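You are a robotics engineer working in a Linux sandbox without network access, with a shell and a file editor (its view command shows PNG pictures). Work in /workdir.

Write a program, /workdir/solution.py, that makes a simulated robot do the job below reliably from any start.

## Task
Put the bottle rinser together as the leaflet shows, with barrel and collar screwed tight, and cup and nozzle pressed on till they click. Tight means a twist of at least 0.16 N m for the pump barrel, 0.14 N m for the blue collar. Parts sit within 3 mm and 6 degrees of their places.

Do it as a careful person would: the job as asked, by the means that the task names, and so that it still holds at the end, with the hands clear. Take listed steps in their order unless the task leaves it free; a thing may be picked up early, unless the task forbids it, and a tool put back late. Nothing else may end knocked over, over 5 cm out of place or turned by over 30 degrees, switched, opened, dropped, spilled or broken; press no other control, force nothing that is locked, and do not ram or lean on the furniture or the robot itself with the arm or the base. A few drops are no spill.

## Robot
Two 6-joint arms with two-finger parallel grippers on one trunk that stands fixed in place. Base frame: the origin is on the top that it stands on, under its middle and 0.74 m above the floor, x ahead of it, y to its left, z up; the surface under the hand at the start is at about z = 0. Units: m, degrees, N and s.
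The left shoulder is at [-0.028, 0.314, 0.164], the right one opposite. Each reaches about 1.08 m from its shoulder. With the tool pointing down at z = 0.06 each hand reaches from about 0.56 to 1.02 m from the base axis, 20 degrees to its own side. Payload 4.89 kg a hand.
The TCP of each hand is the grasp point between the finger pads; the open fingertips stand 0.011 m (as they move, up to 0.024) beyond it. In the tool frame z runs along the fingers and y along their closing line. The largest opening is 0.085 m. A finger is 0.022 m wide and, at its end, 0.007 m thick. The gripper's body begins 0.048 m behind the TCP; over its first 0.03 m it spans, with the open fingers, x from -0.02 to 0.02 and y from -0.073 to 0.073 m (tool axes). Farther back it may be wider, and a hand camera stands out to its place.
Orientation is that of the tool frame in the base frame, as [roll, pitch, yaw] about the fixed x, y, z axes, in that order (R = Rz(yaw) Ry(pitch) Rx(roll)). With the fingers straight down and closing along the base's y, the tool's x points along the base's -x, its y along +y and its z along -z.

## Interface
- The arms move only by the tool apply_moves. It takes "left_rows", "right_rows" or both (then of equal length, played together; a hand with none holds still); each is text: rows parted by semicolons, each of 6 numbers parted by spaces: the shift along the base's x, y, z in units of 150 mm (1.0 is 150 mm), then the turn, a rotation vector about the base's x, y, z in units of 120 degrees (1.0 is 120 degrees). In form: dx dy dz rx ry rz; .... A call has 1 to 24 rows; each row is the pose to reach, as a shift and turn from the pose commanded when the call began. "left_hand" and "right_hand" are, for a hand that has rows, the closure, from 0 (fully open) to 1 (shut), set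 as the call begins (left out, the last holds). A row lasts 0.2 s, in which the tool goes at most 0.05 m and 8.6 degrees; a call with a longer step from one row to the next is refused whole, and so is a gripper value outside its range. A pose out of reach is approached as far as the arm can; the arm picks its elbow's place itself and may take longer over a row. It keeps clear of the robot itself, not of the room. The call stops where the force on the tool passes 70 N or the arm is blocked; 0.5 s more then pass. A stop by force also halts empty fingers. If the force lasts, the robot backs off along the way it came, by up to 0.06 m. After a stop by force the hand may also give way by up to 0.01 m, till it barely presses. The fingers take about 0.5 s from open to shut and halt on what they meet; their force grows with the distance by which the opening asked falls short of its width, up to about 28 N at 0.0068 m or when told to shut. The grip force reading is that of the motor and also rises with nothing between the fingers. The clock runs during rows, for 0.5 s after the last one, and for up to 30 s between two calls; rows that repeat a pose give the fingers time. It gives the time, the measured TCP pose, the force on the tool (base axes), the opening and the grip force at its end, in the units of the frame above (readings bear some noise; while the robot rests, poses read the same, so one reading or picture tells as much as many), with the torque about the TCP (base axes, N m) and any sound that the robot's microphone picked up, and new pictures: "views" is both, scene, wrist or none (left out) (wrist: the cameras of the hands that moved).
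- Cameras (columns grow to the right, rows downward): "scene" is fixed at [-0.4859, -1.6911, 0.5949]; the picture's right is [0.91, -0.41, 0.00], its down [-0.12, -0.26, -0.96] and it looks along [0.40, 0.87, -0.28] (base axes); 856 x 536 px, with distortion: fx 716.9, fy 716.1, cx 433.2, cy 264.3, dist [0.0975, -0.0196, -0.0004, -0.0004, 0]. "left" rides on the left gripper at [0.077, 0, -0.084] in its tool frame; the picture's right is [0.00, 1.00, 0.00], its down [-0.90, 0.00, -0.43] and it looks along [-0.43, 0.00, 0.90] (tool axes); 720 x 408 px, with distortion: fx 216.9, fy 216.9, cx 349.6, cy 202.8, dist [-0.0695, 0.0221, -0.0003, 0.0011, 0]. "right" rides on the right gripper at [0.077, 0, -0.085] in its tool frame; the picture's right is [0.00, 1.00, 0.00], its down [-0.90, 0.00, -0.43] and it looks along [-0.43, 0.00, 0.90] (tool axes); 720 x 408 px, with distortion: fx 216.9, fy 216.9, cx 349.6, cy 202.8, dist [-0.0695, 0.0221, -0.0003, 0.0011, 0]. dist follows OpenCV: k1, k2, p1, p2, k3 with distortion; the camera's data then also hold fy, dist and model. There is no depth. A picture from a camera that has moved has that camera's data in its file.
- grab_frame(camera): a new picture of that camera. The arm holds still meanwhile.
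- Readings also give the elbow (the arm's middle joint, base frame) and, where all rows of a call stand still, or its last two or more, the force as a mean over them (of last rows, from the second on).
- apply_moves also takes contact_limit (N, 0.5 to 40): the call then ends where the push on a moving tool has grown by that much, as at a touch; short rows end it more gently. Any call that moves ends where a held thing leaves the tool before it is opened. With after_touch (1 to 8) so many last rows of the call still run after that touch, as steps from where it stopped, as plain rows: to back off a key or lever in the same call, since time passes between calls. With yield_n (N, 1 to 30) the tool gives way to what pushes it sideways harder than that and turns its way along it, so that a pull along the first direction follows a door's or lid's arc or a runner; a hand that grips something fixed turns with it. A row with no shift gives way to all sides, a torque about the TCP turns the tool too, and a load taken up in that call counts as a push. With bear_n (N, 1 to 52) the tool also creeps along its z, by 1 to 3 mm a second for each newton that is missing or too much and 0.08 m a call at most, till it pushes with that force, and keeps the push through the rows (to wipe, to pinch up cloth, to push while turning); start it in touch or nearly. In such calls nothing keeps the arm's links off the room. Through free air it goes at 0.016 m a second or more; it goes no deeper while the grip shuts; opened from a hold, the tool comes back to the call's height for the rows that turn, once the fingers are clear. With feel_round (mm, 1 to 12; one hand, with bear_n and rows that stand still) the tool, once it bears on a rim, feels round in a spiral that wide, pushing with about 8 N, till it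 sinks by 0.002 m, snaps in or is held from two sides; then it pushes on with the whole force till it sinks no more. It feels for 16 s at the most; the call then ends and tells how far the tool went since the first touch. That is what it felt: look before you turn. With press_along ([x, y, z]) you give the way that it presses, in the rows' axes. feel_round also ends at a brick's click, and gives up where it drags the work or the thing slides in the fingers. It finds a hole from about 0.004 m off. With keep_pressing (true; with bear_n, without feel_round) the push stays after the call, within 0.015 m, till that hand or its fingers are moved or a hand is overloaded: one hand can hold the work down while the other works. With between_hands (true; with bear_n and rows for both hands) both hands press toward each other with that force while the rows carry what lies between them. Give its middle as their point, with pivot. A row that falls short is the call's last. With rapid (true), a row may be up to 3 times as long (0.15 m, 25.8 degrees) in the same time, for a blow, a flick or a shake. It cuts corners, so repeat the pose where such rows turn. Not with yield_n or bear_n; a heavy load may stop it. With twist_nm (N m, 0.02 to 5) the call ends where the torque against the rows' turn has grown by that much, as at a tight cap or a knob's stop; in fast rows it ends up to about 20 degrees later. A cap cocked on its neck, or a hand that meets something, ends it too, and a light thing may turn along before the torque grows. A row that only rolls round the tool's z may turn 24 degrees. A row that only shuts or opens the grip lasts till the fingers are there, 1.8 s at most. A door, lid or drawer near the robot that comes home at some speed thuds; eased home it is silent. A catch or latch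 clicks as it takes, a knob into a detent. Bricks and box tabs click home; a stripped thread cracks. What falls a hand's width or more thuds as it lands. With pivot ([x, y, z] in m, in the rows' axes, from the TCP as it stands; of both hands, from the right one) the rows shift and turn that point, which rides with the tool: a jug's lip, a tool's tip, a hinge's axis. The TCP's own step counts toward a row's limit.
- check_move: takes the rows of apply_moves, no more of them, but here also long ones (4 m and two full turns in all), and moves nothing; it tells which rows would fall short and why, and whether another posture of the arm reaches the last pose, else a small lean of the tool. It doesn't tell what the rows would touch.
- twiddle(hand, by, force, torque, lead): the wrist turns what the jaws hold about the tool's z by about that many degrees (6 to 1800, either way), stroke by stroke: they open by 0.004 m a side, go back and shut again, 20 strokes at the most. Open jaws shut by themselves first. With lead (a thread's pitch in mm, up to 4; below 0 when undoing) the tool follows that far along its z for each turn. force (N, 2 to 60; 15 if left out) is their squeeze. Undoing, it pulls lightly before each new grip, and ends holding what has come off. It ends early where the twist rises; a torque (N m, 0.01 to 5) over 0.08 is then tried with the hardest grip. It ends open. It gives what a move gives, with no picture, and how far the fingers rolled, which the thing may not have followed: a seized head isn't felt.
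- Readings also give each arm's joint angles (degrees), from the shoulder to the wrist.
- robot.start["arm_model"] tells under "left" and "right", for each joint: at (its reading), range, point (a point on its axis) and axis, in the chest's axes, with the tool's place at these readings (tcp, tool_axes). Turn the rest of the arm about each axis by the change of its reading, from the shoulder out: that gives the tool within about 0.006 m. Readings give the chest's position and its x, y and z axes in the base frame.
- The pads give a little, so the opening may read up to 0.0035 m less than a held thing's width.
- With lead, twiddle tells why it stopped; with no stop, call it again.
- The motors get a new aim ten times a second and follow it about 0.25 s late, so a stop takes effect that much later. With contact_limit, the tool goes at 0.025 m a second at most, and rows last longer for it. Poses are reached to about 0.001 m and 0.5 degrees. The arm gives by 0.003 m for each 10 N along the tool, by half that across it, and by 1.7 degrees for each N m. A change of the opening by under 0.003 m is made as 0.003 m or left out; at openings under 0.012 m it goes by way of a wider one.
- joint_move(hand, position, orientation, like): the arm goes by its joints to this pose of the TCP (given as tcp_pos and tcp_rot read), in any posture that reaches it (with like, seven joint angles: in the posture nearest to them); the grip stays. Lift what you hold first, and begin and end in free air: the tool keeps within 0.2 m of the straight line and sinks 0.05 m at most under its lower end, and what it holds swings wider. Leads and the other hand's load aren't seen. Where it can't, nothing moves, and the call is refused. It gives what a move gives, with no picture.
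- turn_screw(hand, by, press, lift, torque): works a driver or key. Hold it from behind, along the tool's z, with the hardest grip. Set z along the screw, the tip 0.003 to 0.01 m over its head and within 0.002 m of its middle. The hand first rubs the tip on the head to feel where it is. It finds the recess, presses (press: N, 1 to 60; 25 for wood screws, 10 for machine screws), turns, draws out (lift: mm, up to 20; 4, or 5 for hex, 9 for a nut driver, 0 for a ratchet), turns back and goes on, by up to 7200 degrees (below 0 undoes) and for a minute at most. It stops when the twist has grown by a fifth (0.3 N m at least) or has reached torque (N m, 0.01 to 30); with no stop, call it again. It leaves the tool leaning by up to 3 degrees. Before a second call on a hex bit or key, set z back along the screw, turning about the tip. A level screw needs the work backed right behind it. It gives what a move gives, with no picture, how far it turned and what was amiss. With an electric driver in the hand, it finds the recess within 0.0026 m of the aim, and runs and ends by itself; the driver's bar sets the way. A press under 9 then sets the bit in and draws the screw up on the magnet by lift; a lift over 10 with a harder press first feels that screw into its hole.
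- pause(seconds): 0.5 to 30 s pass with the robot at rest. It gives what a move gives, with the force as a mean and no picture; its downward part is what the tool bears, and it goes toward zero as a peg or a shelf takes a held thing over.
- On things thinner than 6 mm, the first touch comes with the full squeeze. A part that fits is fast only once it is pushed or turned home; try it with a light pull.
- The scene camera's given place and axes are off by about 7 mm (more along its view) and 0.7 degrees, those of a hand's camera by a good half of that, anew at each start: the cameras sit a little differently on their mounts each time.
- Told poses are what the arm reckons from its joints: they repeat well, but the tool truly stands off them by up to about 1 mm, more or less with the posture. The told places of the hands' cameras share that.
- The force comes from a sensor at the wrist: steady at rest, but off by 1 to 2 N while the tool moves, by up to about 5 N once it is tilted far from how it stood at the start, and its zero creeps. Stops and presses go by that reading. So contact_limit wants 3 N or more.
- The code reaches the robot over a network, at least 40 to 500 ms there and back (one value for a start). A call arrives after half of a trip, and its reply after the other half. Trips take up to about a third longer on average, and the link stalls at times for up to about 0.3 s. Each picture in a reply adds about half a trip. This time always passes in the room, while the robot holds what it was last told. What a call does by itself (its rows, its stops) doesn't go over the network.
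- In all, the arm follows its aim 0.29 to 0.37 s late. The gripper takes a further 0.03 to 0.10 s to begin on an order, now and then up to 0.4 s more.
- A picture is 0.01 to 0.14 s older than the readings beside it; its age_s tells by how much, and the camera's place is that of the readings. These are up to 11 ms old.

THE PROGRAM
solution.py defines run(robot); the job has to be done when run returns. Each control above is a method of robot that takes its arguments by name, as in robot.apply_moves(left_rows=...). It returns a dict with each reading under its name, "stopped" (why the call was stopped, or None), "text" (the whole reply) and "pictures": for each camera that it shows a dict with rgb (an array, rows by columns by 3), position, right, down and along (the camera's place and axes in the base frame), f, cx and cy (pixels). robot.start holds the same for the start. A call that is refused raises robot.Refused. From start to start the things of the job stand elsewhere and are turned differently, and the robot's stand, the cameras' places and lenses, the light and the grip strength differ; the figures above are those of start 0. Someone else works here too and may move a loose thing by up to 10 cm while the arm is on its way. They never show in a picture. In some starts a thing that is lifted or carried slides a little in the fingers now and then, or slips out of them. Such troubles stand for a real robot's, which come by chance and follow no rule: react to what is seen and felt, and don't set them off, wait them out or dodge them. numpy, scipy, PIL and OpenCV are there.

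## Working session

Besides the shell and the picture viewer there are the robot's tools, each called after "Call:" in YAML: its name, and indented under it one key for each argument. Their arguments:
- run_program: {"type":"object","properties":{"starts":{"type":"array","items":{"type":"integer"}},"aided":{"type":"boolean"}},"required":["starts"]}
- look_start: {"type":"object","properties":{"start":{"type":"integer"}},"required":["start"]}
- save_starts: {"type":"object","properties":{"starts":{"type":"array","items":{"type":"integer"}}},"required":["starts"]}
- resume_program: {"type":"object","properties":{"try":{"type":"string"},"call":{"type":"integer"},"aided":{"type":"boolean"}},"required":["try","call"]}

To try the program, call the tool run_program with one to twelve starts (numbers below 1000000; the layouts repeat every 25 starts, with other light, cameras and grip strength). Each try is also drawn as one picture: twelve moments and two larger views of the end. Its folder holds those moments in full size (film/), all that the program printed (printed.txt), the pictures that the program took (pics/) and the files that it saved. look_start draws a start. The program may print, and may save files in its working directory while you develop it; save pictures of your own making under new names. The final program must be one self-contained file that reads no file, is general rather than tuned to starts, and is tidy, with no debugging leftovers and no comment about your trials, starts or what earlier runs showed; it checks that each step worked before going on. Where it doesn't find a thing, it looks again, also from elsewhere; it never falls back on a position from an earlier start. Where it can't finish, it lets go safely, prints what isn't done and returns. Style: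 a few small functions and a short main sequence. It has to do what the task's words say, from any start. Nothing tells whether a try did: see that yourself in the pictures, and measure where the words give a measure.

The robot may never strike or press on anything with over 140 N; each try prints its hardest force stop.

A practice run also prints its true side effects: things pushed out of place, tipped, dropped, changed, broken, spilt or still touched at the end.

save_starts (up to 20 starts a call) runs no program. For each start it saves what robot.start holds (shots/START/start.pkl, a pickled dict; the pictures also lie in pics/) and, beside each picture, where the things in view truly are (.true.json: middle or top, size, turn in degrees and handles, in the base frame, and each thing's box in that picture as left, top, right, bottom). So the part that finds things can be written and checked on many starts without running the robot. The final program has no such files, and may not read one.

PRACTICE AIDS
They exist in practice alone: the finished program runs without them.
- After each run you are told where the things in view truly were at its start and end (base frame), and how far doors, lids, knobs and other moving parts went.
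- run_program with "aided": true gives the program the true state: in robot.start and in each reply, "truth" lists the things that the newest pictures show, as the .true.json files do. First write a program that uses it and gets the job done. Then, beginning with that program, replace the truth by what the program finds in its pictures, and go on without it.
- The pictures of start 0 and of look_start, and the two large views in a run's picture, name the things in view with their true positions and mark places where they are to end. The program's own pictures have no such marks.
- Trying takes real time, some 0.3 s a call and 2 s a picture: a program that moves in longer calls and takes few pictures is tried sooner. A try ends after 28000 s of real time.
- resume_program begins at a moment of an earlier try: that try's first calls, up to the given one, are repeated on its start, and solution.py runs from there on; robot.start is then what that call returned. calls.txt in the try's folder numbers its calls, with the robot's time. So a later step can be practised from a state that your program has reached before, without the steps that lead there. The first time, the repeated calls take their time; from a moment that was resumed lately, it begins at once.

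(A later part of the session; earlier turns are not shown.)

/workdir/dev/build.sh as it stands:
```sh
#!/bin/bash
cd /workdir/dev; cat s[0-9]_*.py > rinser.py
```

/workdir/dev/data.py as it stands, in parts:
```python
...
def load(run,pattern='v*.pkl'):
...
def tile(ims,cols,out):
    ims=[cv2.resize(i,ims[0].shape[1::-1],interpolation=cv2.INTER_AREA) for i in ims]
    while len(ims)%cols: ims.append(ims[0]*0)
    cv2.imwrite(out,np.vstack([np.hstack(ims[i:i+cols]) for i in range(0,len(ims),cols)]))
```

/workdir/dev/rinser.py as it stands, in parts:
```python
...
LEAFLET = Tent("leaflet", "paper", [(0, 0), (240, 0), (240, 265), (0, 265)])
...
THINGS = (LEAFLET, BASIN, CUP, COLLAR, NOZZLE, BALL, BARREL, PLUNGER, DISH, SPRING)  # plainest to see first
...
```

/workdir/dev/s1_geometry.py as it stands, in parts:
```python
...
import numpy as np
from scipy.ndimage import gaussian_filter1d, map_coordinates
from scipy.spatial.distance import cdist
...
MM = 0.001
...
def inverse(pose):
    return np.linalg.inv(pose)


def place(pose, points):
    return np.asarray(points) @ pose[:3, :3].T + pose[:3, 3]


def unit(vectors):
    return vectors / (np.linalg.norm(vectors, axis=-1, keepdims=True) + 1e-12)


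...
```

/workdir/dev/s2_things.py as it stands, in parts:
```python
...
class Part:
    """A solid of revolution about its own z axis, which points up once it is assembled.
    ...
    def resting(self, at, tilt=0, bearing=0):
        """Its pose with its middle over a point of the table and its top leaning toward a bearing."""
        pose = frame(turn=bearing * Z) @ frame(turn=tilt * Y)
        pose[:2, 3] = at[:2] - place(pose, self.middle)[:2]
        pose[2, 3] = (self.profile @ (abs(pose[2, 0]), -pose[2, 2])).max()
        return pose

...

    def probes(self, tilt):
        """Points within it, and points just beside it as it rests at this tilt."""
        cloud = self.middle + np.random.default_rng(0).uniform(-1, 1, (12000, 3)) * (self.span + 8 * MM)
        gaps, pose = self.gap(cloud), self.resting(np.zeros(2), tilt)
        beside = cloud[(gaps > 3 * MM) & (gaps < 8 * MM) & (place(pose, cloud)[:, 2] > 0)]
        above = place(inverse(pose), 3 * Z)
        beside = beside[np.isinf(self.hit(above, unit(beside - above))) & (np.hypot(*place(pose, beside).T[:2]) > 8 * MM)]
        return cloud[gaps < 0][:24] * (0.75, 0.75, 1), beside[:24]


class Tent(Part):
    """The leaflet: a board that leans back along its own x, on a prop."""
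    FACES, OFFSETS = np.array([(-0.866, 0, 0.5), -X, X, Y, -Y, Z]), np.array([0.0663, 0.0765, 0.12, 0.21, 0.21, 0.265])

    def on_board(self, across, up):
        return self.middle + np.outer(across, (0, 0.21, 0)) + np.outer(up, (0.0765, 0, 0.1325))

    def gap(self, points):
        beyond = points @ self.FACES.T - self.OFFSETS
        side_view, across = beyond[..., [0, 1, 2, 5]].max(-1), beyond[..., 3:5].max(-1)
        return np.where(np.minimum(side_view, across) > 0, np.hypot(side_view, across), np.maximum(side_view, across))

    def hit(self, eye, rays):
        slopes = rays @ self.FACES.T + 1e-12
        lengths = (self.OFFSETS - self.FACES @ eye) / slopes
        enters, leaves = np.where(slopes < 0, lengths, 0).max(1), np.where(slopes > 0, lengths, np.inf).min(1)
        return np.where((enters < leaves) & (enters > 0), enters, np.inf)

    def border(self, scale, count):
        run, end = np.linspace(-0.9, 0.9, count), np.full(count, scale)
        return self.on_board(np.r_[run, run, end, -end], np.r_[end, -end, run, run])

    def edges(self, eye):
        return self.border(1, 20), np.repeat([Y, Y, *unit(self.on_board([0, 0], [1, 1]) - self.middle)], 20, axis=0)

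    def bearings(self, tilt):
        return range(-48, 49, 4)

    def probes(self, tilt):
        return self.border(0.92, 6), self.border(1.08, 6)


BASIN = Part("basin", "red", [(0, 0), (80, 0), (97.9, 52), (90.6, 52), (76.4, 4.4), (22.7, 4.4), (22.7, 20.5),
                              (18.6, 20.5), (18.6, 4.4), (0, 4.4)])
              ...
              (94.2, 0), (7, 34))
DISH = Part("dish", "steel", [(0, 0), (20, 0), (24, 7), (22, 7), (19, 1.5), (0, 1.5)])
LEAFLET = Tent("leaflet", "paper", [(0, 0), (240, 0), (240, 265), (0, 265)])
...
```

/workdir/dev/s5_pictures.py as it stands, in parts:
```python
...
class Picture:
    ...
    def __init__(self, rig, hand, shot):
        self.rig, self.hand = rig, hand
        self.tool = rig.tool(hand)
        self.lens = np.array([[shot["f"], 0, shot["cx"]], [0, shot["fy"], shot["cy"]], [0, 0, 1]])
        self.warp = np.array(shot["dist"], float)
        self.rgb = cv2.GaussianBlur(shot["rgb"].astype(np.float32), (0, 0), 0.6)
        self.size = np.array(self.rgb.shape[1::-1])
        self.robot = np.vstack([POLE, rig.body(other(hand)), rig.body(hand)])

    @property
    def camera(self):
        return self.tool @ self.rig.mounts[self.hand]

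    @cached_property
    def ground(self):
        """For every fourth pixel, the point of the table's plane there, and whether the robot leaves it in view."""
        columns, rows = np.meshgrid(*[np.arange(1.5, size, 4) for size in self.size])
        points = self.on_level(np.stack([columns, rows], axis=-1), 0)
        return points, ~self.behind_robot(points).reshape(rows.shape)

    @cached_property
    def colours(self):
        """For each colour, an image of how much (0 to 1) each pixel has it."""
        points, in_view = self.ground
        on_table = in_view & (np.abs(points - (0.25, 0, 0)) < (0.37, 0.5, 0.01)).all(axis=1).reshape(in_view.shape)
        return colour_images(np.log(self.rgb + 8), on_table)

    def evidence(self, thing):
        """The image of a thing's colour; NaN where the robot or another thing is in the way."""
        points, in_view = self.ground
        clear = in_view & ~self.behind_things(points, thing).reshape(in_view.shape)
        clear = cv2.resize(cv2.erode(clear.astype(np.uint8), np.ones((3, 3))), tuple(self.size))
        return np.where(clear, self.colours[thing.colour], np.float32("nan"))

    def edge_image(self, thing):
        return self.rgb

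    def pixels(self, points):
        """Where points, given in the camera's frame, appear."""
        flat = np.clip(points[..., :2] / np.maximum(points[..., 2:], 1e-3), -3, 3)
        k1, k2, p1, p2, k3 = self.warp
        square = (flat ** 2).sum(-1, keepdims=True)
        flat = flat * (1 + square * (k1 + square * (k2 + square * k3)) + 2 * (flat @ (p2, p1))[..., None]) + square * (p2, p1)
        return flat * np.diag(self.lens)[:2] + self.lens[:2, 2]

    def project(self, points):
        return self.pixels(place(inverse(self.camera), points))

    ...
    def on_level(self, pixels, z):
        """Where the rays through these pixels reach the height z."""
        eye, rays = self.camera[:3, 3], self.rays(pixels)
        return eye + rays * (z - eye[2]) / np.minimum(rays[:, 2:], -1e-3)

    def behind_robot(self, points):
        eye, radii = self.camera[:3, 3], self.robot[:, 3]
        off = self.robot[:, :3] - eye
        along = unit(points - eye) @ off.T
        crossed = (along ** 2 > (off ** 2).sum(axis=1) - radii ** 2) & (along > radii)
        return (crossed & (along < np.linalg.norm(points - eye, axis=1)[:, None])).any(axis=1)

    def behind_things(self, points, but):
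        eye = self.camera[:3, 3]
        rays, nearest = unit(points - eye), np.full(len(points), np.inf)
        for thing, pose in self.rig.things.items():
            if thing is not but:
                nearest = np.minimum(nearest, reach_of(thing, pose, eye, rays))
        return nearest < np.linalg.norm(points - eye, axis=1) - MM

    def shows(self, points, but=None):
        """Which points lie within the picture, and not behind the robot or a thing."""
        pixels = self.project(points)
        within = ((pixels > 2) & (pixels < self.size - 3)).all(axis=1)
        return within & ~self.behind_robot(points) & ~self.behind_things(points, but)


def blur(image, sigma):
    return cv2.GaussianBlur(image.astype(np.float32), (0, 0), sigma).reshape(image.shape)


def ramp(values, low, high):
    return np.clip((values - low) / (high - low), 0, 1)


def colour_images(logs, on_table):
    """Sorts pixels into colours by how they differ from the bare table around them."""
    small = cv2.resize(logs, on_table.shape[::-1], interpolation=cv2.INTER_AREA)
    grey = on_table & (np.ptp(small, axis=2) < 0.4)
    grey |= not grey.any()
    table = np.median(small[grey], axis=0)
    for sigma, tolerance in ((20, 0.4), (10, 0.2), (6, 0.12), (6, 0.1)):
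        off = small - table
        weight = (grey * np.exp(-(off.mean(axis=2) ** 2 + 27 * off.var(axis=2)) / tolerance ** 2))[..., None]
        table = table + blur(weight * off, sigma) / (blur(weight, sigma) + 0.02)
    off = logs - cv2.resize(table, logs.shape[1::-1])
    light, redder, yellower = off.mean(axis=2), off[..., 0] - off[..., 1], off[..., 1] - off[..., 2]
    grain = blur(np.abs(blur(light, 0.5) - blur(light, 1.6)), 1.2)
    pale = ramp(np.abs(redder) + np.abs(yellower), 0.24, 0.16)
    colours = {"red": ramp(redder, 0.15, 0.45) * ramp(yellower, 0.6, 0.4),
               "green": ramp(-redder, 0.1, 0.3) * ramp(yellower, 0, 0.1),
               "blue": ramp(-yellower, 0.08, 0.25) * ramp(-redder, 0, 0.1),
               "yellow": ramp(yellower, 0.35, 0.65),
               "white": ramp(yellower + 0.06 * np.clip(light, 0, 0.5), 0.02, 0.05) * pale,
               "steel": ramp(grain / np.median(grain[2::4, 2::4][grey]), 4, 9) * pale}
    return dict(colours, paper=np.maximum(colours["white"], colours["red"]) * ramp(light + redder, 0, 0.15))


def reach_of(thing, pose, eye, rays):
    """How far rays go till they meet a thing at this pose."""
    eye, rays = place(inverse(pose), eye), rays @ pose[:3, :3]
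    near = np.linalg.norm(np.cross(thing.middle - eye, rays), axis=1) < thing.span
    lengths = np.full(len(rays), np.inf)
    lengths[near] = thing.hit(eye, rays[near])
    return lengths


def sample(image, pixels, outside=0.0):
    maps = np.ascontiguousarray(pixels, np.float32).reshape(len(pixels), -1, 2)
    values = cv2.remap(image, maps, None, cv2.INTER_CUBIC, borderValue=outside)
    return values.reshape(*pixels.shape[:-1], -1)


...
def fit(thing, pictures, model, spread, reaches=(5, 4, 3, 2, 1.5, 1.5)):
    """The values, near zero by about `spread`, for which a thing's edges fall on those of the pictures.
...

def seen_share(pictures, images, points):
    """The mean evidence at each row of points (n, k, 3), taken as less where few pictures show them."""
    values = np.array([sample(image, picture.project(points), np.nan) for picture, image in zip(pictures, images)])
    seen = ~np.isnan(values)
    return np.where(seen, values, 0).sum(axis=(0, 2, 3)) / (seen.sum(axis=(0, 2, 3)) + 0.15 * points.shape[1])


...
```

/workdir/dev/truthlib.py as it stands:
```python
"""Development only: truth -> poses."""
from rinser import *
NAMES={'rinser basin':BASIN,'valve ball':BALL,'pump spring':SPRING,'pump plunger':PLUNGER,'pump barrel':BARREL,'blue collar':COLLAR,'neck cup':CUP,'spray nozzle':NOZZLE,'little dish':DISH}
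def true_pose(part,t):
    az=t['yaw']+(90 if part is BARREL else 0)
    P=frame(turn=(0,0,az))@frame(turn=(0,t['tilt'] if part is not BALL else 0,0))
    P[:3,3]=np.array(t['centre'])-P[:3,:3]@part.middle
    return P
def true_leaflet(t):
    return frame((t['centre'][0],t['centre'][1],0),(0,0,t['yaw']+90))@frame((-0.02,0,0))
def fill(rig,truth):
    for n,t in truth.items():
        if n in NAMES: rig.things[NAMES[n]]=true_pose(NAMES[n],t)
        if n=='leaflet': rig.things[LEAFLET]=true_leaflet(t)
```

View /tmp/a.png

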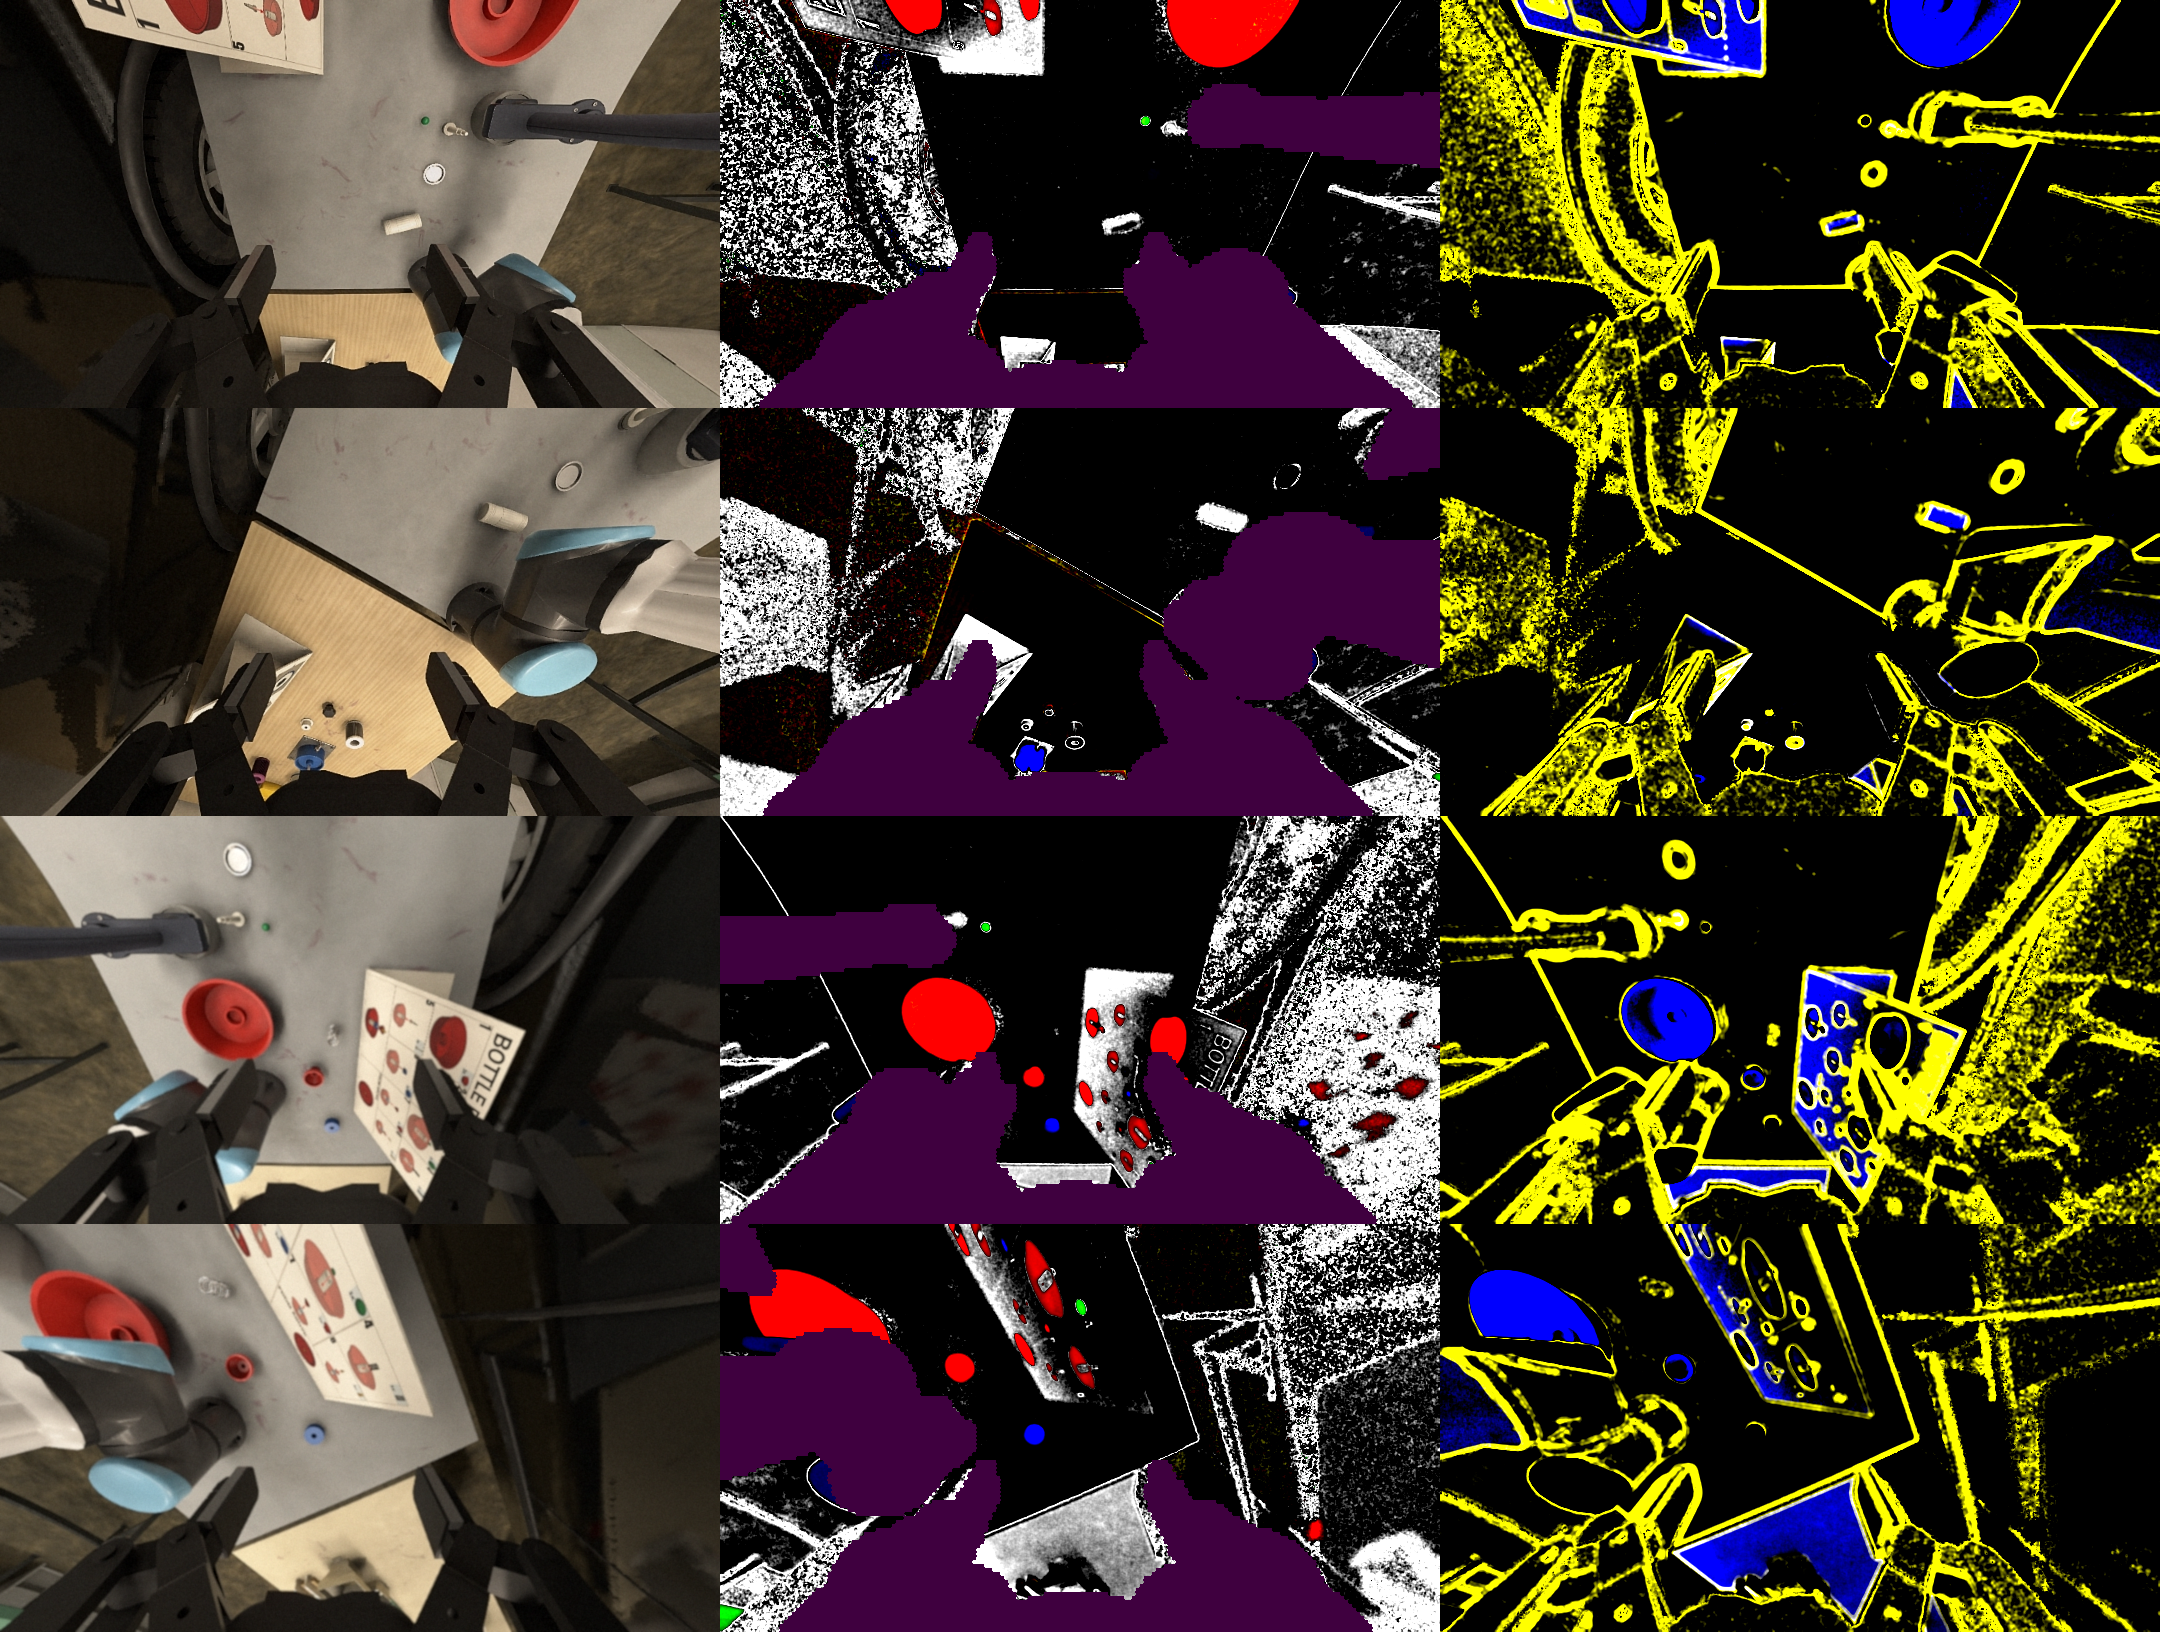

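```bash
cd /workdir/dev; python - <<'E'
s=open('s5_pictures.py').read()
a=s.index("    @cached_property\n    def ground"); b=s.index("    def pixels(")
s=s[:a]+'''    @cached_property
    def ground(self):
        """For every fourth pixel, the point of the table's plane there, and whether the robot leaves it in view."""
        points = self.on_level(np.stack(np.meshgrid(*[np.arange(1.5, size, 4) for size in self.size]), axis=-1), 0)
        return points, ~self.behind_robot(points)

    def evidence(self, thing):
        """An image of how much (0 to 1) each pixel has a thing's colour; NaN where something is in the way."""
        points, clear = self.ground
        clear = (clear & ~self.behind_things(points, but=thing)).reshape(-1, self.size[0] // 4)
        on_table = clear & (np.abs(points - (0.25, 0, 0)) < (0.37, 0.5, 0.01)).all(axis=1).reshape(clear.shape)
        if thing is LEAFLET or self.colours is None:
            self.colours = colour_images(np.log(self.rgb + 8), on_table)
        image, self.colours = self.colours[thing.colour], None if thing is LEAFLET else self.colours
        clear = cv2.resize(cv2.erode(clear.astype(np.uint8), np.ones((3, 3))), tuple(self.size))
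        return np.where(clear, image, np.float32("nan"))

    def edge_image(self, thing):
        return self.rgb

'''+s[b:]
s=s.replace("        self.size = np.array(self.rgb.shape[1::-1])\n","        self.size = np.array(self.rgb.shape[1::-1])\n        self.colours = None\n")
a=s.index("def colour_images"); b=s.index("def reach_of")
s=s[:a]+'''def colour_images(logs, on_table):
    """Sorts pixels into colours by how they differ from the bare table around them."""
    small = cv2.resize(logs, on_table.shape[::-1], interpolation=cv2.INTER_AREA)
    grey = on_table & (np.ptp(small, axis=2) < 0.4)
    grey |= not grey.any()
    table = usual = np.percentile(small[grey], 40, axis=0)
    for sigma, tolerance in ((20, 0.3), (10, 0.2), (6, 0.12), (6, 0.1)):
        off = small - table
        weight = (grey * np.exp(-(off.mean(axis=2) ** 2 + 27 * off.var(axis=2)) / tolerance ** 2))[..., None]
        table = table + blur(weight * off, sigma) / (blur(weight, sigma) + 0.02)
    off = logs - cv2.resize(table.astype(np.float32), logs.shape[1::-1])
    light, redder, yellower = off.mean(axis=2), off[..., 0] - off[..., 1], off[..., 1] - off[..., 2]
    grain = blur(np.abs(blur(light, 0.5) - blur(light, 1.6)), 1.2)
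    pale = ramp(np.abs(redder) + np.abs(yellower), 0.24, 0.16) * ramp(blur(light, 2), -0.8, -0.5)
    red = ramp(redder, 0.15, 0.45) * ramp(yellower, 0.6, 0.4)
    return {"red": red,
            "green": ramp(-redder, 0.1, 0.3) * ramp(yellower, 0, 0.1),
            "blue": ramp(-yellower, 0.08, 0.25) * ramp(-redder, 0, 0.1),
            "yellow": ramp(yellower, 0.35, 0.65),
            "white": ramp(yellower + 0.1 * np.clip(light, -0.1, 0.4), 0.025, 0.055) * pale,
            "steel": ramp(grain / np.median(grain[2::4, 2::4][grey]), 3, 8) * pale,
            "paper": np.maximum(ramp((logs - usual).mean(axis=2), 0, 0.4), red)}


'''+s[b:]
a=s.index("def seen_share")
s=s[:a]+'''def mean_evidence(views, points):
    """The mean over each row of points (n, k, 3), taken as less where few pictures show them."""
    values = np.array([sample(image, picture.project(points), np.nan) for picture, image in views])
    seen = ~np.isnan(values)
    return np.where(seen, values, 0).sum(axis=(0, 2, 3)) / (seen.sum(axis=(0, 2, 3)) + 0.15 * points.shape[1])


def contrast(thing, views, pose, probes, shifts=np.zeros((1, 3))):
    """How much more of its colour lies within a thing than beside it, at this pose and each shift."""
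    within, beside = (mean_evidence(views, shifts[:, None] + place(pose, points)) for points in probes)
    return within - beside


def settled(thing, pictures, at, tilt, bearing):
    """The resting pose near the given one that fits the pictures' edges, and how well it does."""
    def model(values, picture):
        return inverse(picture.camera) @ thing.resting(at[:2] + values[:2], tilt, bearing + values[2])

    values, matched = fit(thing, pictures, model, (0.005, 0.005, 8))
    return thing.resting(at[:2] + values[:2], tilt, bearing + values[2]), matched


def find(thing, pictures, around=(0.3, 0), within=(0.45, 0.66)):
    """The resting pose at which the pictures show a thing best, and a score for it."""
    views, found = [(picture, picture.evidence(thing)) for picture in pictures], []
    step = np.clip(thing.radius / 6, 0.003, 0.012)
    xs, ys = np.meshgrid(*[np.arange(c - w, c + w, step) for c, w in zip(around, within)])
    for tilt in thing.tilts:
        probes = thing.probes(tilt)
        places = np.stack([xs, ys, 0 * xs], axis=-1).reshape(-1, 3)
        middles = places + place(thing.resting(np.zeros(2), tilt), thing.middle)
        votes = np.concatenate([mean_evidence(views, some[:, None]) for some in np.array_split(middles, 8)])
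        places = places[np.argsort(-votes)[:600]]
        bearings = thing.bearings(tilt)
        scores = np.array([contrast(thing, views, thing.resting(np.zeros(2), tilt, bearing), probes, places)
                           for bearing in bearings])
        turn, k = np.unravel_index(scores.argmax(), scores.shape)
        pose, matched = settled(thing, pictures, places[k], tilt, bearings[turn])
        found.append((contrast(thing, views, pose, probes)[0], matched, scores.max(), tilt, pose))
    return found
'''
open('s5_pictures.py','w').write(s)
E
./build.sh; cat > t_find.py <<'E'
"""Development only: survey detection against truth."""
import sys,time
from data import *
runs=sorted(glob.glob('/workdir/runs/013*')+glob.glob('/workdir/runs/011*'))
runs=runs[int(sys.argv[1])::2]
for run in runs:
    rig,pics=load(run); tr=pics[-1].truth; pics=[p for p in pics if p.tag.startswith('survey') or '011' in run and p.tag]
    T={NAMES.get(n,LEAFLET):(true_pose(NAMES[n],t) if n in NAMES else true_leaflet(t)) for n,t in tr.items() if n in NAMES or n=='leaflet'}
    out=[]; t0=time.time()
    for thing in THINGS:
        F=find(thing,pics); best=max(F,key=lambda f:f[0]+.3*f[1]+.1*(f[3]==thing.tilts[0]))
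        e=1e3*np.linalg.norm((place(best[4],thing.middle)-place(T[thing],thing.middle))[:2]) if thing in T else -1
        out.append('%s %.0f(%.2f %.2f%s)'%(thing.name[:3],e,best[0],best[1],'' if best[3]==thing.tilts[0] else ' T%d'%best[3]))
        if best[0]>.2: rig.things[thing]=best[4]
    print(run[-7:],' '.join(out),'%.0fs'%(time.time()-t0),flush=True)
E
export OMP_NUM_THREADS=1 OPENBLAS_NUM_THREADS=1; (python t_find.py 0 & python t_find.py 1; wait)
```

```text
_start0 lea 3(0.56 0.41) bas 15(0.63 0.22) cup 8(0.64 0.52) col 4(0.67 0.47) noz 4(0.61 0.55) bal 3(0.63 0.41) bar 5(0.66 0.68) plu 0(0.55 0.50) dis 375(0.58 0.31) spr 14(0.47 0.31) 10s
start17 lea 3(0.59 0.36) bas 20(0.61 0.18) cup 8(0.64 0.63) col 3(0.53 0.38) noz 5(0.38 0.41) bal 2(0.53 0.43) bar 140(0.29 0.14) plu 173(0.21 0.25) dis -1(0.03 0.14) spr 3(0.55 0.37) 10s
_start8 lea 4(0.55 0.40) bas 32(0.56 0.16) cup 3(0.59 0.41) col 6(0.59 0.45) noz 4(0.43 0.41) bal 1(0.21 0.43) bar 5(0.55 0.49) plu 4(0.30 0.43) dis 78(0.37 0.33) spr 21(0.42 0.33) 10s
start19 lea 1(0.66 0.54) bas 14(0.63 0.22) cup 1(0.60 0.57) col 1(0.64 0.44) noz 2(0.60 0.58) bal 1(0.68 0.43) bar 1(0.74 0.57) plu 3(0.51 0.59) dis 93(0.58 0.35) spr 747(0.62 0.17 T90) 10s
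start27 lea 4(0.75 0.50) bas 25(0.68 0.15) cup 3(0.64 0.46) col 4(0.69 0.48) noz 2(0.76 0.37) bal 4(0.68 0.46) bar 3(0.57 0.55) plu 3(0.60 0.49) dis 948(0.09 0.29) spr 951(0.32 0.30) 8s
start25 lea 6(0.61 0.30) bas 19(0.67 0.24) cup 16(0.44 0.27) col 14(0.56 0.39) noz 976(0.02 0.41) bal 2(0.30 0.47) bar 2(0.48 0.56) plu 7(0.33 0.36) dis 674(-0.01 0.21) spr 233(0.48 0.30 T90) 8s
start29 lea 1(0.58 0.56) bas 16(0.65 0.20) cup 0(0.72 0.51) col 2(0.72 0.73) noz 1(0.79 0.57) bal 2(0.92 0.50) bar 2(0.70 0.62) plu 1(0.73 0.59) dis 326(0.36 0.26) spr 302(0.40 0.23) 8s
start28 lea 1(0.76 0.54) bas 26(0.65 0.15) cup 4(0.70 0.62) col 2(0.71 0.49) noz 3(0.80 0.58) bal 2(0.71 0.55) bar 4(0.73 0.57) plu 2(0.68 0.60) dis 157(0.52 0.30) spr 880(0.46 0.14 T90) 8s
start31 lea 10(0.60 0.35) bas 8(0.64 0.24) cup 3(0.75 0.42) col 4(0.73 0.43) noz 1(0.51 0.29) bal 3(0.64 0.44) bar 6(0.68 0.49) plu 5(0.46 0.41) dis 129(0.47 0.28) spr 806(0.29 0.22) 8s
start30 lea 3(0.67 0.52) bas 14(0.65 0.19) cup 2(0.66 0.43) col 5(0.63 0.55) noz 5(0.58 0.43) bal 7(0.41 0.35) bar 7(0.55 0.54) plu 6(0.46 0.39) dis 944(0.59 0.18) spr 4(0.38 0.41) 8s
start34 lea 7(0.63 0.42) bas 19(0.61 0.20) cup 7(0.62 0.45) col 8(0.61 0.55) noz 7(0.42 0.33) bal 5(0.47 0.53) bar 4(0.61 0.48) plu 1(0.63 0.40) dis 746(0.48 0.20) spr 2(0.51 0.47) 8s
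start32 lea 0(0.71 0.54) bas 35(0.62 0.10) cup 1(0.72 0.48) col 2(0.67 0.75) noz 2(0.75 0.35) bal 0(0.90 0.61) bar 2(0.65 0.65) plu 3(0.47 0.43) dis 240(0.56 0.19) spr 577(0.45 0.27) 9s
start36 lea 7(0.54 0.49) bas 26(0.58 0.13) cup 325(0.41 0.17) col 7(0.65 0.48) noz 8(0.56 0.37) bal 6(0.42 0.41) bar 1(0.55 0.49) plu 1(0.44 0.37) dis 742(0.52 0.26) spr 703(0.44 0.21 T90) 8s
start35 lea 5(0.81 0.48) bas 37(0.62 0.11) cup 349(0.52 0.15) col 1(0.66 0.39) noz 6(0.68 0.32) bal 1(0.75 0.57) bar 2(0.68 0.63) plu 4(0.64 0.56) dis 300(0.42 0.30) spr 984(0.46 0.14 T90) 8s
start48 lea 0(0.73 0.70) bas 34(0.67 0.14) cup 149(0.51 0.13) col 2(0.68 0.48) noz 4(0.63 0.51) bal 5(0.58 0.52) bar 2(0.34 0.47) plu 5(0.55 0.55) dis 299(0.16 0.13) spr 452(0.26 0.46) 9s
start43 lea 8(0.75 0.61) bas 12(0.55 0.25) cup 5(0.58 0.60) col 5(0.64 0.56) noz 4(0.44 0.39) bal 4(0.25 0.37) bar 2(0.53 0.38) plu 3(0.40 0.33) dis 290(0.51 0.35) spr 871(0.30 0.29 T90) 8s
```

```bash
cd /workdir/dev; python - <<'E'
s=open('s2_things.py').read()
a=s.index("    def probes(self, tilt):\n        \"\"\"Points within"); b=s.index("class Tent")
s=s[:a]+'''    @cached_property
    def cloud(self):
        """Points scattered through it and the air close around it."""
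        margin = 6 * MM + self.radius / 6
        points = self.middle + np.random.default_rng(0).uniform(-1, 1, (20000, 3)) * (self.span + margin)
        return points[self.gap(points) < margin][:150]


'''+s[b:]
a=s.index("class Tent"); b=s.index("BASIN = Part")
s=s[:a]+'''class Tent(Part):
    """The leaflet: a board that leans back along its own x, on a prop."""
    FACES = np.array([(-0.866, 0, 0.5), (0.989, 0, 0.149), -Z, Y, -Y])
    OFFSETS = np.array([0.0663, 0.1152, 0, 0.21, 0.21])

    def gap(self, points):
        beyond = points @ self.FACES.T - self.OFFSETS
        side_view = np.maximum.reduce([*np.moveaxis(beyond[..., :2], -1, 0), points[..., 2] - self.height,
                                       -0.0765 - points[..., 0]])
        across = beyond[..., 3:].max(-1)
        return np.where(np.minimum(side_view, across) > 0, np.hypot(side_view, across), np.maximum(side_view, across))

    def hit(self, eye, rays):
        slopes = rays @ self.FACES.T + 1e-12
        lengths = (self.OFFSETS - self.FACES @ eye) / slopes
        enters, leaves = np.where(slopes < 0, lengths, 0).max(1), np.where(slopes > 0, lengths, np.inf).min(1)
        return np.where((enters < leaves) & (enters > 0), enters, np.inf)

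    def edges(self, eye):
        run, end, slant = np.linspace(-0.9, 0.9, 20), np.ones(20), np.array([0.0765, 0, 0.1325])
        points = np.outer(np.r_[run, run, end, -end], 0.21 * Y) + np.outer(np.r_[end, -end, run, run], slant)
        return self.middle + points, np.repeat([Y, Y, unit(slant), unit(slant)], 20, axis=0)

    def bearings(self, tilt):
        return range(-40, 41, 8)


'''+s[b:]
s=s.replace('Part("dish", "steel"','Part("dish", "shiny"')
s=s.replace("return points[self.gap(points) < margin][:150]","return points[(self.gap(points) < margin) & (points[:, 2] > -margin)][:150]")
open('s2_things.py','w').write(s)

s=open('s5_pictures.py').read()
s=s.replace('''        image, self.colours = self.colours[thing.colour], None if thing is LEAFLET else self.colours
''','''        image = np.dstack([self.colours[thing.colour], self.colours["paper" if thing is LEAFLET else "odd"]])
        self.colours = None if thing is LEAFLET else self.colours
''').replace("return np.where(clear, image, np.float32(\"nan\"))","return np.where(clear[..., None], image, np.nan).astype(np.float32)")
s=s.replace('''    return {"red": red,''','''    steel = ramp(grain / np.median(grain[2::4, 2::4][grey]), 3, 8) * pale
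    white = ramp(yellower + 0.1 * np.clip(light, -0.1, 0.4), 0.025, 0.055) * pale
    return {"red": red, "steel": steel, "white": white, "shiny": np.maximum(steel, ramp(light, 0.1, 0.3) * pale),
            "odd": np.maximum.reduce([steel, white, ramp(np.abs(redder) + np.abs(yellower), 0.1, 0.2),
                                      ramp(light, 0.1, 0.25), ramp(-light, 0.6, 0.9)]),''')
s=s.replace('''            "white": ramp(yellower + 0.1 * np.clip(light, -0.1, 0.4), 0.025, 0.055) * pale,
            "steel": ramp(grain / np.median(grain[2::4, 2::4][grey]), 3, 8) * pale,
''','')
s=s.replace("values = cv2.remap(image, maps, None, cv2.INTER_CUBIC, borderValue=outside)","values = cv2.remap(image, maps, None, cv2.INTER_CUBIC, borderValue=(outside,) * 3)")
a=s.index("def mean_evidence")
s=s[:a]+'''def seen_mean(values, axis):
    """The mean of the values that aren't NaN, shrunk where there are few of them."""
    return np.nansum(values, axis) / ((~np.isnan(values)).sum(axis) + 0.3)


def contrast(thing, views, pose, shifts=np.zeros((1, 3))):
    """How far a thing at this pose, and each shift of it, covers its colour and leaves bare table around it."""
    points, within, beside = place(pose, thing.cloud), [], []
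    for picture, image in views:
        eye = picture.camera[:3, 3]
        covered = np.isfinite(reach_of(thing, pose, eye, unit(points - eye)))
        values = sample(image, picture.project(shifts[:, None] + points), np.nan)
        within.append(values[:, covered, 0])
        beside.append(1 - values[:, ~covered, 1])
    within, beside = (np.nansum(v, 1) / (np.isfinite(v).sum(1) + 4) for v in map(np.hstack, (within, beside)))
    return within + beside - 1


def square(count, step):
    """A level grid of points around the origin."""
    xs, ys = np.meshgrid(*[np.arange(-n, n + 1) * step for n in np.broadcast_to(count, 2)], indexing="ij")
    return np.stack([xs, ys, 0 * xs], axis=-1)


def likely_places(thing, views, tilt, around, within):
    """The few places where the pictures agree on a patch of a thing's colour."""
    step = np.clip(thing.radius / 4, 0.004, 0.02)
    places = square(np.ceil(np.divide(within, step)), step) + place(thing.resting(np.array(around), tilt), thing.middle)
    votes = seen_mean(np.array([sample(image, picture.project(places), np.nan) for picture, image in views]), 0)
    votes = 2 * blur(votes[..., 0], thing.span / step / 2.5) - blur(votes[..., 1], thing.span / step * 1.2)
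    peaks = (votes == maximum_filter(votes, int(thing.span / step) + 2)) & (votes > 0.05)
    return places[peaks][np.argsort(-votes[peaks])[:4]]


def settled(thing, views, at, tilt):
    """The resting pose near a place that covers a thing's colour best, with its contrast."""
    bearings, step = thing.bearings(tilt), thing.span / 5
    while step > 0.001:
        shifts = square(2, step).reshape(-1, 3)
        scores = np.array([contrast(thing, views, thing.resting(at, tilt, bearing), shifts) for bearing in bearings])
        turn, k = np.unravel_index(scores.argmax(), scores.shape)
        at, bearing, step = at + shifts[k], bearings[turn], step / 2.5
        bearings = bearing + np.array([-1, 0, 1]) * 0.4 * abs(bearings[1] - bearings[0]) if len(bearings) > 1 else bearings
    return scores.max(), at, tilt, bearing


def fitted_at_rest(thing, pictures, at, tilt, bearing):
    """The resting pose near the given one that fits the pictures' edges, and how well it does."""
    def model(values, picture):
        return inverse(picture.camera) @ thing.resting(at[:2] + values[:2], tilt, bearing + values[2])

    values, matched = fit(thing, pictures, model, (0.005, 0.005, 8))
    return thing.resting(at[:2] + values[:2], tilt, bearing + values[2]), matched


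def find(thing, pictures, around=(0.3, 0), within=(0.45, 0.66)):
    """The resting pose at which the pictures show a thing best, and a score for it."""
    views, found = [(picture, picture.evidence(thing)) for picture in pictures], []
    for tilt in thing.tilts:
        for at in likely_places(thing, views, tilt, around, within):
            showing = [view for view in views if thing is LEAFLET or view[0].shows(at[None], thing)[0]]
            found += [settled(thing, showing, at, tilt)] if showing else []
    return sorted(found, key=lambda f: -f[0] - 0.06 * (f[2] == thing.tilts[0]))
'''
open('s5_pictures.py','w').write(s)
s=open('s1_geometry.py').read()
s=s.replace("from scipy.ndimage import gaussian_filter1d, map_coordinates","from scipy.ndimage import maximum_filter")
open('s1_geometry.py','w').write(s)
E
./build.sh; cat > t_find.py <<'E'
"""Development only: survey detection against truth."""
import sys,time
from data import *
runs=sorted(glob.glob('/workdir/runs/013*')+glob.glob('/workdir/runs/011*'))
runs=runs[int(sys.argv[1])::2]
for run in runs:
    rig,pics=load(run); tr=pics[-1].truth; pics=[p for p in pics if p.tag.startswith('survey') or '011' in run and p.tag]
    T={NAMES.get(n,LEAFLET):(true_pose(NAMES[n],t) if n in NAMES else true_leaflet(t)) for n,t in tr.items() if n in NAMES or n=='leaflet'}
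    out=[]; t0=time.time()
    for thing in THINGS:
        F=find(thing,pics)
        if not F: out.append(thing.name[:3]+' none'); continue
        b=F[0]; pose,m=fitted_at_rest(thing,pics,*b[1:]); sec=[f[0] for f in F if np.linalg.norm(f[1]-b[1])>thing.span]
        e=1e3*np.linalg.norm((place(pose,thing.middle)-place(T[thing],thing.middle))[:2]) if thing in T else -1
        out.append('%s %.0f(%.0f/%.0f%s)'%(thing.name[:3].upper() if e>15 else thing.name[:3],e,100*b[0],100*max(sec,default=0),'' if b[2]==thing.tilts[0] else ' T%d'%b[2]))
        if b[0]>.2: rig.things[thing]=pose
    print(run[-2:],' '.join(out),'%.0fs'%(time.time()-t0),flush=True)
E
export OMP_NUM_THREADS=1 OPENBLAS_NUM_THREADS=1; (python t_find.py 0 & python t_find.py 1; wait)
```

```text
t0 lea 4(55/45) bas 4(56/5) cup 5(32/0) col 4(48/0 T180) noz 3(7/-13) bal 3(19/0) BAR 239(28/19 T180) PLU 222(6/-3 T98) DIS 380(47/30) spr 14(47/39) 5s
17 lea 4(57/37) bas 3(61/4) cup 8(28/0) col 2(45/0 T90) noz 6(20/0) bal 2(-2/0) BAR 146(22/3 T180) PLU 178(-8/-5) dis -1(45/43) spr 9(67/42) 5s
19 lea 1(64/51) bas 3(59/2) cup 1(34/0) col 1(26/0) NOZ 17(6/0) bal 1(6/0) BAR 131(21/18) PLU 160(11/0 T98) DIS 90(51/31) SPR 87(35/30 T90) 5s
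t8 LEA 37(38/27) bas 4(60/4) cup 7(39/-10) col 6(36/0) noz 10(5/0) bal 8(-3/0) BAR 371(39/31) PLU 485(19/15) DIS 438(44/40) SPR 140(38/37) 5s
27 lea 1(71/33) bas 3(55/0) cup 3(33/0) col 4(35/0) noz 10(9/0) bal 3(6/0) bar 3(20/20) plu 3(6/8) DIS 178(53/51) spr 2(40/35 T90) 5s
25 lea 12(61/45) bas 9(37/5) CUP 15(29/20) col 13(34/0) noz none bal 4(-8/0) BAR 458(26/25) PLU 279(16/10) dis 4(42/36) SPR 303(43/37) 5s
28 LEA 21(65/17) bas 2(60/8) cup 4(34/0) col 8(44/0 T90) noz 4(7/0) bal 2(5/0) bar 4(21/25) plu 2(9/8) DIS 306(59/50) spr 3(47/36) 4s
29 lea 8(59/33) bas 2(56/4) cup 0(32/0) col 2(45/0) noz 1(10/0) bal 2(19/0) bar 1(22/21) plu 1(14/12) DIS 403(59/57) SPR 331(54/49) 5s
30 lea 3(72/37) bas 5(63/6) cup 2(38/0) col 5(37/0) noz 8(19/0) bal 7(4/0) bar 7(17/21) plu 7(4/8) DIS 259(54/38) spr 4(38/30) 5s
31 LEA 56(38/21) bas 2(72/10) cup 3(42/-17) col 5(41/0) noz 2(13/0) bal 3(15/0) BAR 794(25/25) PLU 500(7/10) DIS 441(62/58) spr 6(41/40) 5s
32 lea 0(82/23) bas 2(66/8) cup 1(46/0) col 2(49/0) noz 5(16/-4) bal 0(20/0) bar 2(26/27) plu 2(24/14) DIS 243(48/40) spr 2(47/43) 5s
34 lea 2(69/48) bas 5(60/8) cup 3(29/0) col 7(42/0 T90) NOZ 15(15/0) bal 4(4/0) bar 1(25/20) plu 2(19/10) dis 0(43/43) spr 3(54/43) 5s
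35 LEA 58(44/35) bas 1(61/5) cup 4(32/-7) col 9(37/0 T90) noz 1(17/0) bal 1(9/0) bar 3(21/19) plu 3(9/6) DIS 129(62/52) spr 1(50/33) 5s
36 LEA 47(46/18) bas 4(65/8) cup 8(28/0) col 7(33/0) noz 6(1/0) bal 6(5/0) BAR 300(24/21) plu 1(11/11) DIS 86(47/47) spr 4(49/30) 5s
43 lea 2(66/35) bas 3(58/13) cup 10(26/22 T67) col 5(39/0) NOZ 18(10/0) bal 3(-10/0) bar 3(22/20) PLU 228(29/26) DIS 290(51/46) SPR 217(36/26) 5s
48 lea 0(74/28) bas 1(57/4) cup 5(33/0) col 2(44/0) noz 2(9/0) bal 5(-7/0) BAR 356(13/-0) plu 6(0/-4) DIS 199(50/38) spr 2(56/33) 4s
```

```bash
cd /workdir/dev; python - <<'E'
s=open('s5_pictures.py').read()
s=s.replace('''            "odd": np.maximum.reduce([steel, white, ramp(np.abs(redder) + np.abs(yellower), 0.1, 0.2),
                                      ramp(light, 0.1, 0.25), ramp(-light, 0.6, 0.9)]),''','''            "odd": cv2.erode(np.maximum.reduce([ramp(np.abs(redder) + np.abs(yellower), 0.1, 0.2),
                                      ramp(light, 0.1, 0.25), ramp(-light, 0.6, 0.9)]), np.ones((3, 3))),''')
s=s.replace('''        image = np.dstack([self.colours[thing.colour], self.colours["paper" if thing is LEAFLET else "odd"]])
''','''        own = self.colours[thing.colour]
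        image = np.dstack([own, own if thing is LEAFLET else np.maximum(own, self.colours["odd"])])
''')
open('s5_pictures.py','w').write(s)
E
./build.sh; export OMP_NUM_THREADS=1 OPENBLAS_NUM_THREADS=1; (python t_find.py 0 & python t_find.py 1; wait)
```

```text
t0 lea 4(55/45) bas 4(67/9) cup 7(72/0) col 4(70/0) noz 3(41/0) bal 3(61/0) bar 5(76/41) plu 0(65/44) DIS 380(47/30) spr 14(47/37) 5s
17 lea 4(57/37) bas 4(75/9) cup 8(78/0) col 1(69/3 T90) noz 8(45/0) bal 2(48/0) BAR 138(37/31 T0) PLU 175(17/6 T98) dis -1(45/44) spr 9(70/37) 5s
19 lea 1(64/51) bas 3(71/7) cup 1(70/0) col 1(56/0) noz 2(50/0) bal 1(62/0) bar 1(72/35) plu 3(72/54) DIS 90(51/32) SPR 87(35/35 T90) 5s
t8 LEA 37(38/27) bas 1(72/7) cup 6(57/22) col 4(55/0) noz 5(26/0) bal 8(21/0) bar 6(62/60) PLU 413(34/36) DIS 438(45/40) SPR 140(39/37) 6s
25 lea 12(61/45) bas 1(59/10) CUP 337(54/48 T180) col 13(58/0) noz none bal 2(31/0) BAR 447(62/53) plu 2(38/37) dis 4(42/31) SPR 414(44/37) 5s
27 lea 1(71/33) bas 3(76/0) cup 3(68/0) col 4(65/0) noz 2(58/0) bal 4(61/0) bar 3(68/37) plu 3(65/36) DIS 207(51/39) spr 14(35/39) 5s
28 LEA 21(65/17) bas 2(80/11) cup 4(78/0) col 6(75/0) noz 3(61/0) bal 1(62/0) bar 4(75/39) plu 2(77/47) DIS 159(50/38) spr 10(56/36) 4s
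29 lea 8(59/33) bas 2(73/8) cup 0(78/0) col 2(83/0) noz 1(61/0) bal 2(77/0) bar 2(85/72) plu 1(76/65) DIS 403(59/52) SPR 193(62/49 T90) 5s
30 lea 3(72/37) bas 5(79/8) cup 2(67/0) col 5(69/0) noz 2(40/0) bal 7(37/0) bar 7(70/36) plu 7(51/35) DIS 94(49/38) SPR 534(36/30 T90) 5s
31 LEA 56(38/21) bas 3(82/10) cup 3(70/8) col 5(78/0) noz 5(43/0) bal 3(51/0) bar 6(74/43) PLU 911(36/30 T98) DIS 441(62/58) spr 6(41/40) 5s
32 lea 0(82/23) bas 2(79/10) cup 1(77/0) col 2(75/0) noz 1(55/0) bal 0(66/0) bar 2(77/33) plu 4(64/53) DIS 243(48/40) spr 2(47/44) 5s
34 lea 2(69/48) bas 5(74/10) cup 4(57/0) col 8(58/0) NOZ 15(35/0) bal 5(34/0) bar 3(61/32) plu 2(58/-1) dis 0(43/43) spr 3(57/31) 5s
35 LEA 58(44/35) bas 1(76/8) cup 5(60/10) col 1(61/0) noz 8(50/0) bal 0(63/0) bar 2(76/42) plu 4(74/39) DIS 291(52/38) spr 1(54/33) 5s
36 LEA 47(46/18) bas 4(77/10) cup 7(70/0) col 7(60/0) noz 6(38/0) bal 6(43/0) bar 2(65/57) PLU 471(49/43 T98) DIS 86(48/41) spr 4(49/41) 5s
43 lea 2(66/35) bas 3(69/17) cup 5(65/25) col 5(70/0) noz 4(39/0) bal 4(23/0) bar 3(54/32) PLU 227(46/38) DIS 290(51/47) SPR 217(36/32) 5s
48 lea 0(74/28) bas 1(72/11) cup 2(70/0) col 2(77/0) noz 5(49/0) bal 5(52/0) bar 2(26/29) plu 5(52/31) DIS 175(38/28) spr 4(64/35) 5s
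```

```bash
cd /workdir/dev; cat > /tmp/v.py <<'E'
import sys; sys.path.insert(0,'/workdir/dev')
from data import *
ims=[]
for run in sys.argv[1:]:
    rig,pics=load(run); tr=pics[-1].truth; pics=[p for p in pics if p.tag.startswith('survey') or '011' in run and p.tag]
    fill(rig,tr); T=dict(rig.things)
    for k in (BARREL,PLUNGER,SPRING,DISH): rig.things.pop(k,None)
    G=square((150,220),.003)[::-1,::-1]+(.3,0,0)
    rgb=seen_mean(np.array([np.where(np.isnan(sample(p.evidence(BARREL),p.project(G),np.nan)[...,:1]),np.nan,sample(p.rgb,p.project(G))) for p in pics]),0)
    ims.append(rgb[...,::-1].clip(0,255).astype(np.uint8))
    for k,z in((BARREL,.017),(SPRING,.03)):
        v=seen_mean(np.array([sample(p.evidence(k),p.project(G+z*Z),np.nan) for p in pics]),0)
        im=(np.dstack([v[...,0],v[...,0],v[...,1]]).clip(0,1)*255).astype(np.uint8).copy()
        for n in ((BARREL,PLUNGER) if k is BARREL else (SPRING,DISH)):
            if n in T: c=place(T[n],n.middle); cv2.circle(im,(int(220-c[1]/.003),int(150-(c[0]-.3)/.003)),18,(0,255,0),1)
        ims.append(im)
tile(ims,3,'/tmp/a.png')
E
python /tmp/v.py 011_start8 013_start29 013_start43 013_start25
```

```text
(no output)
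```

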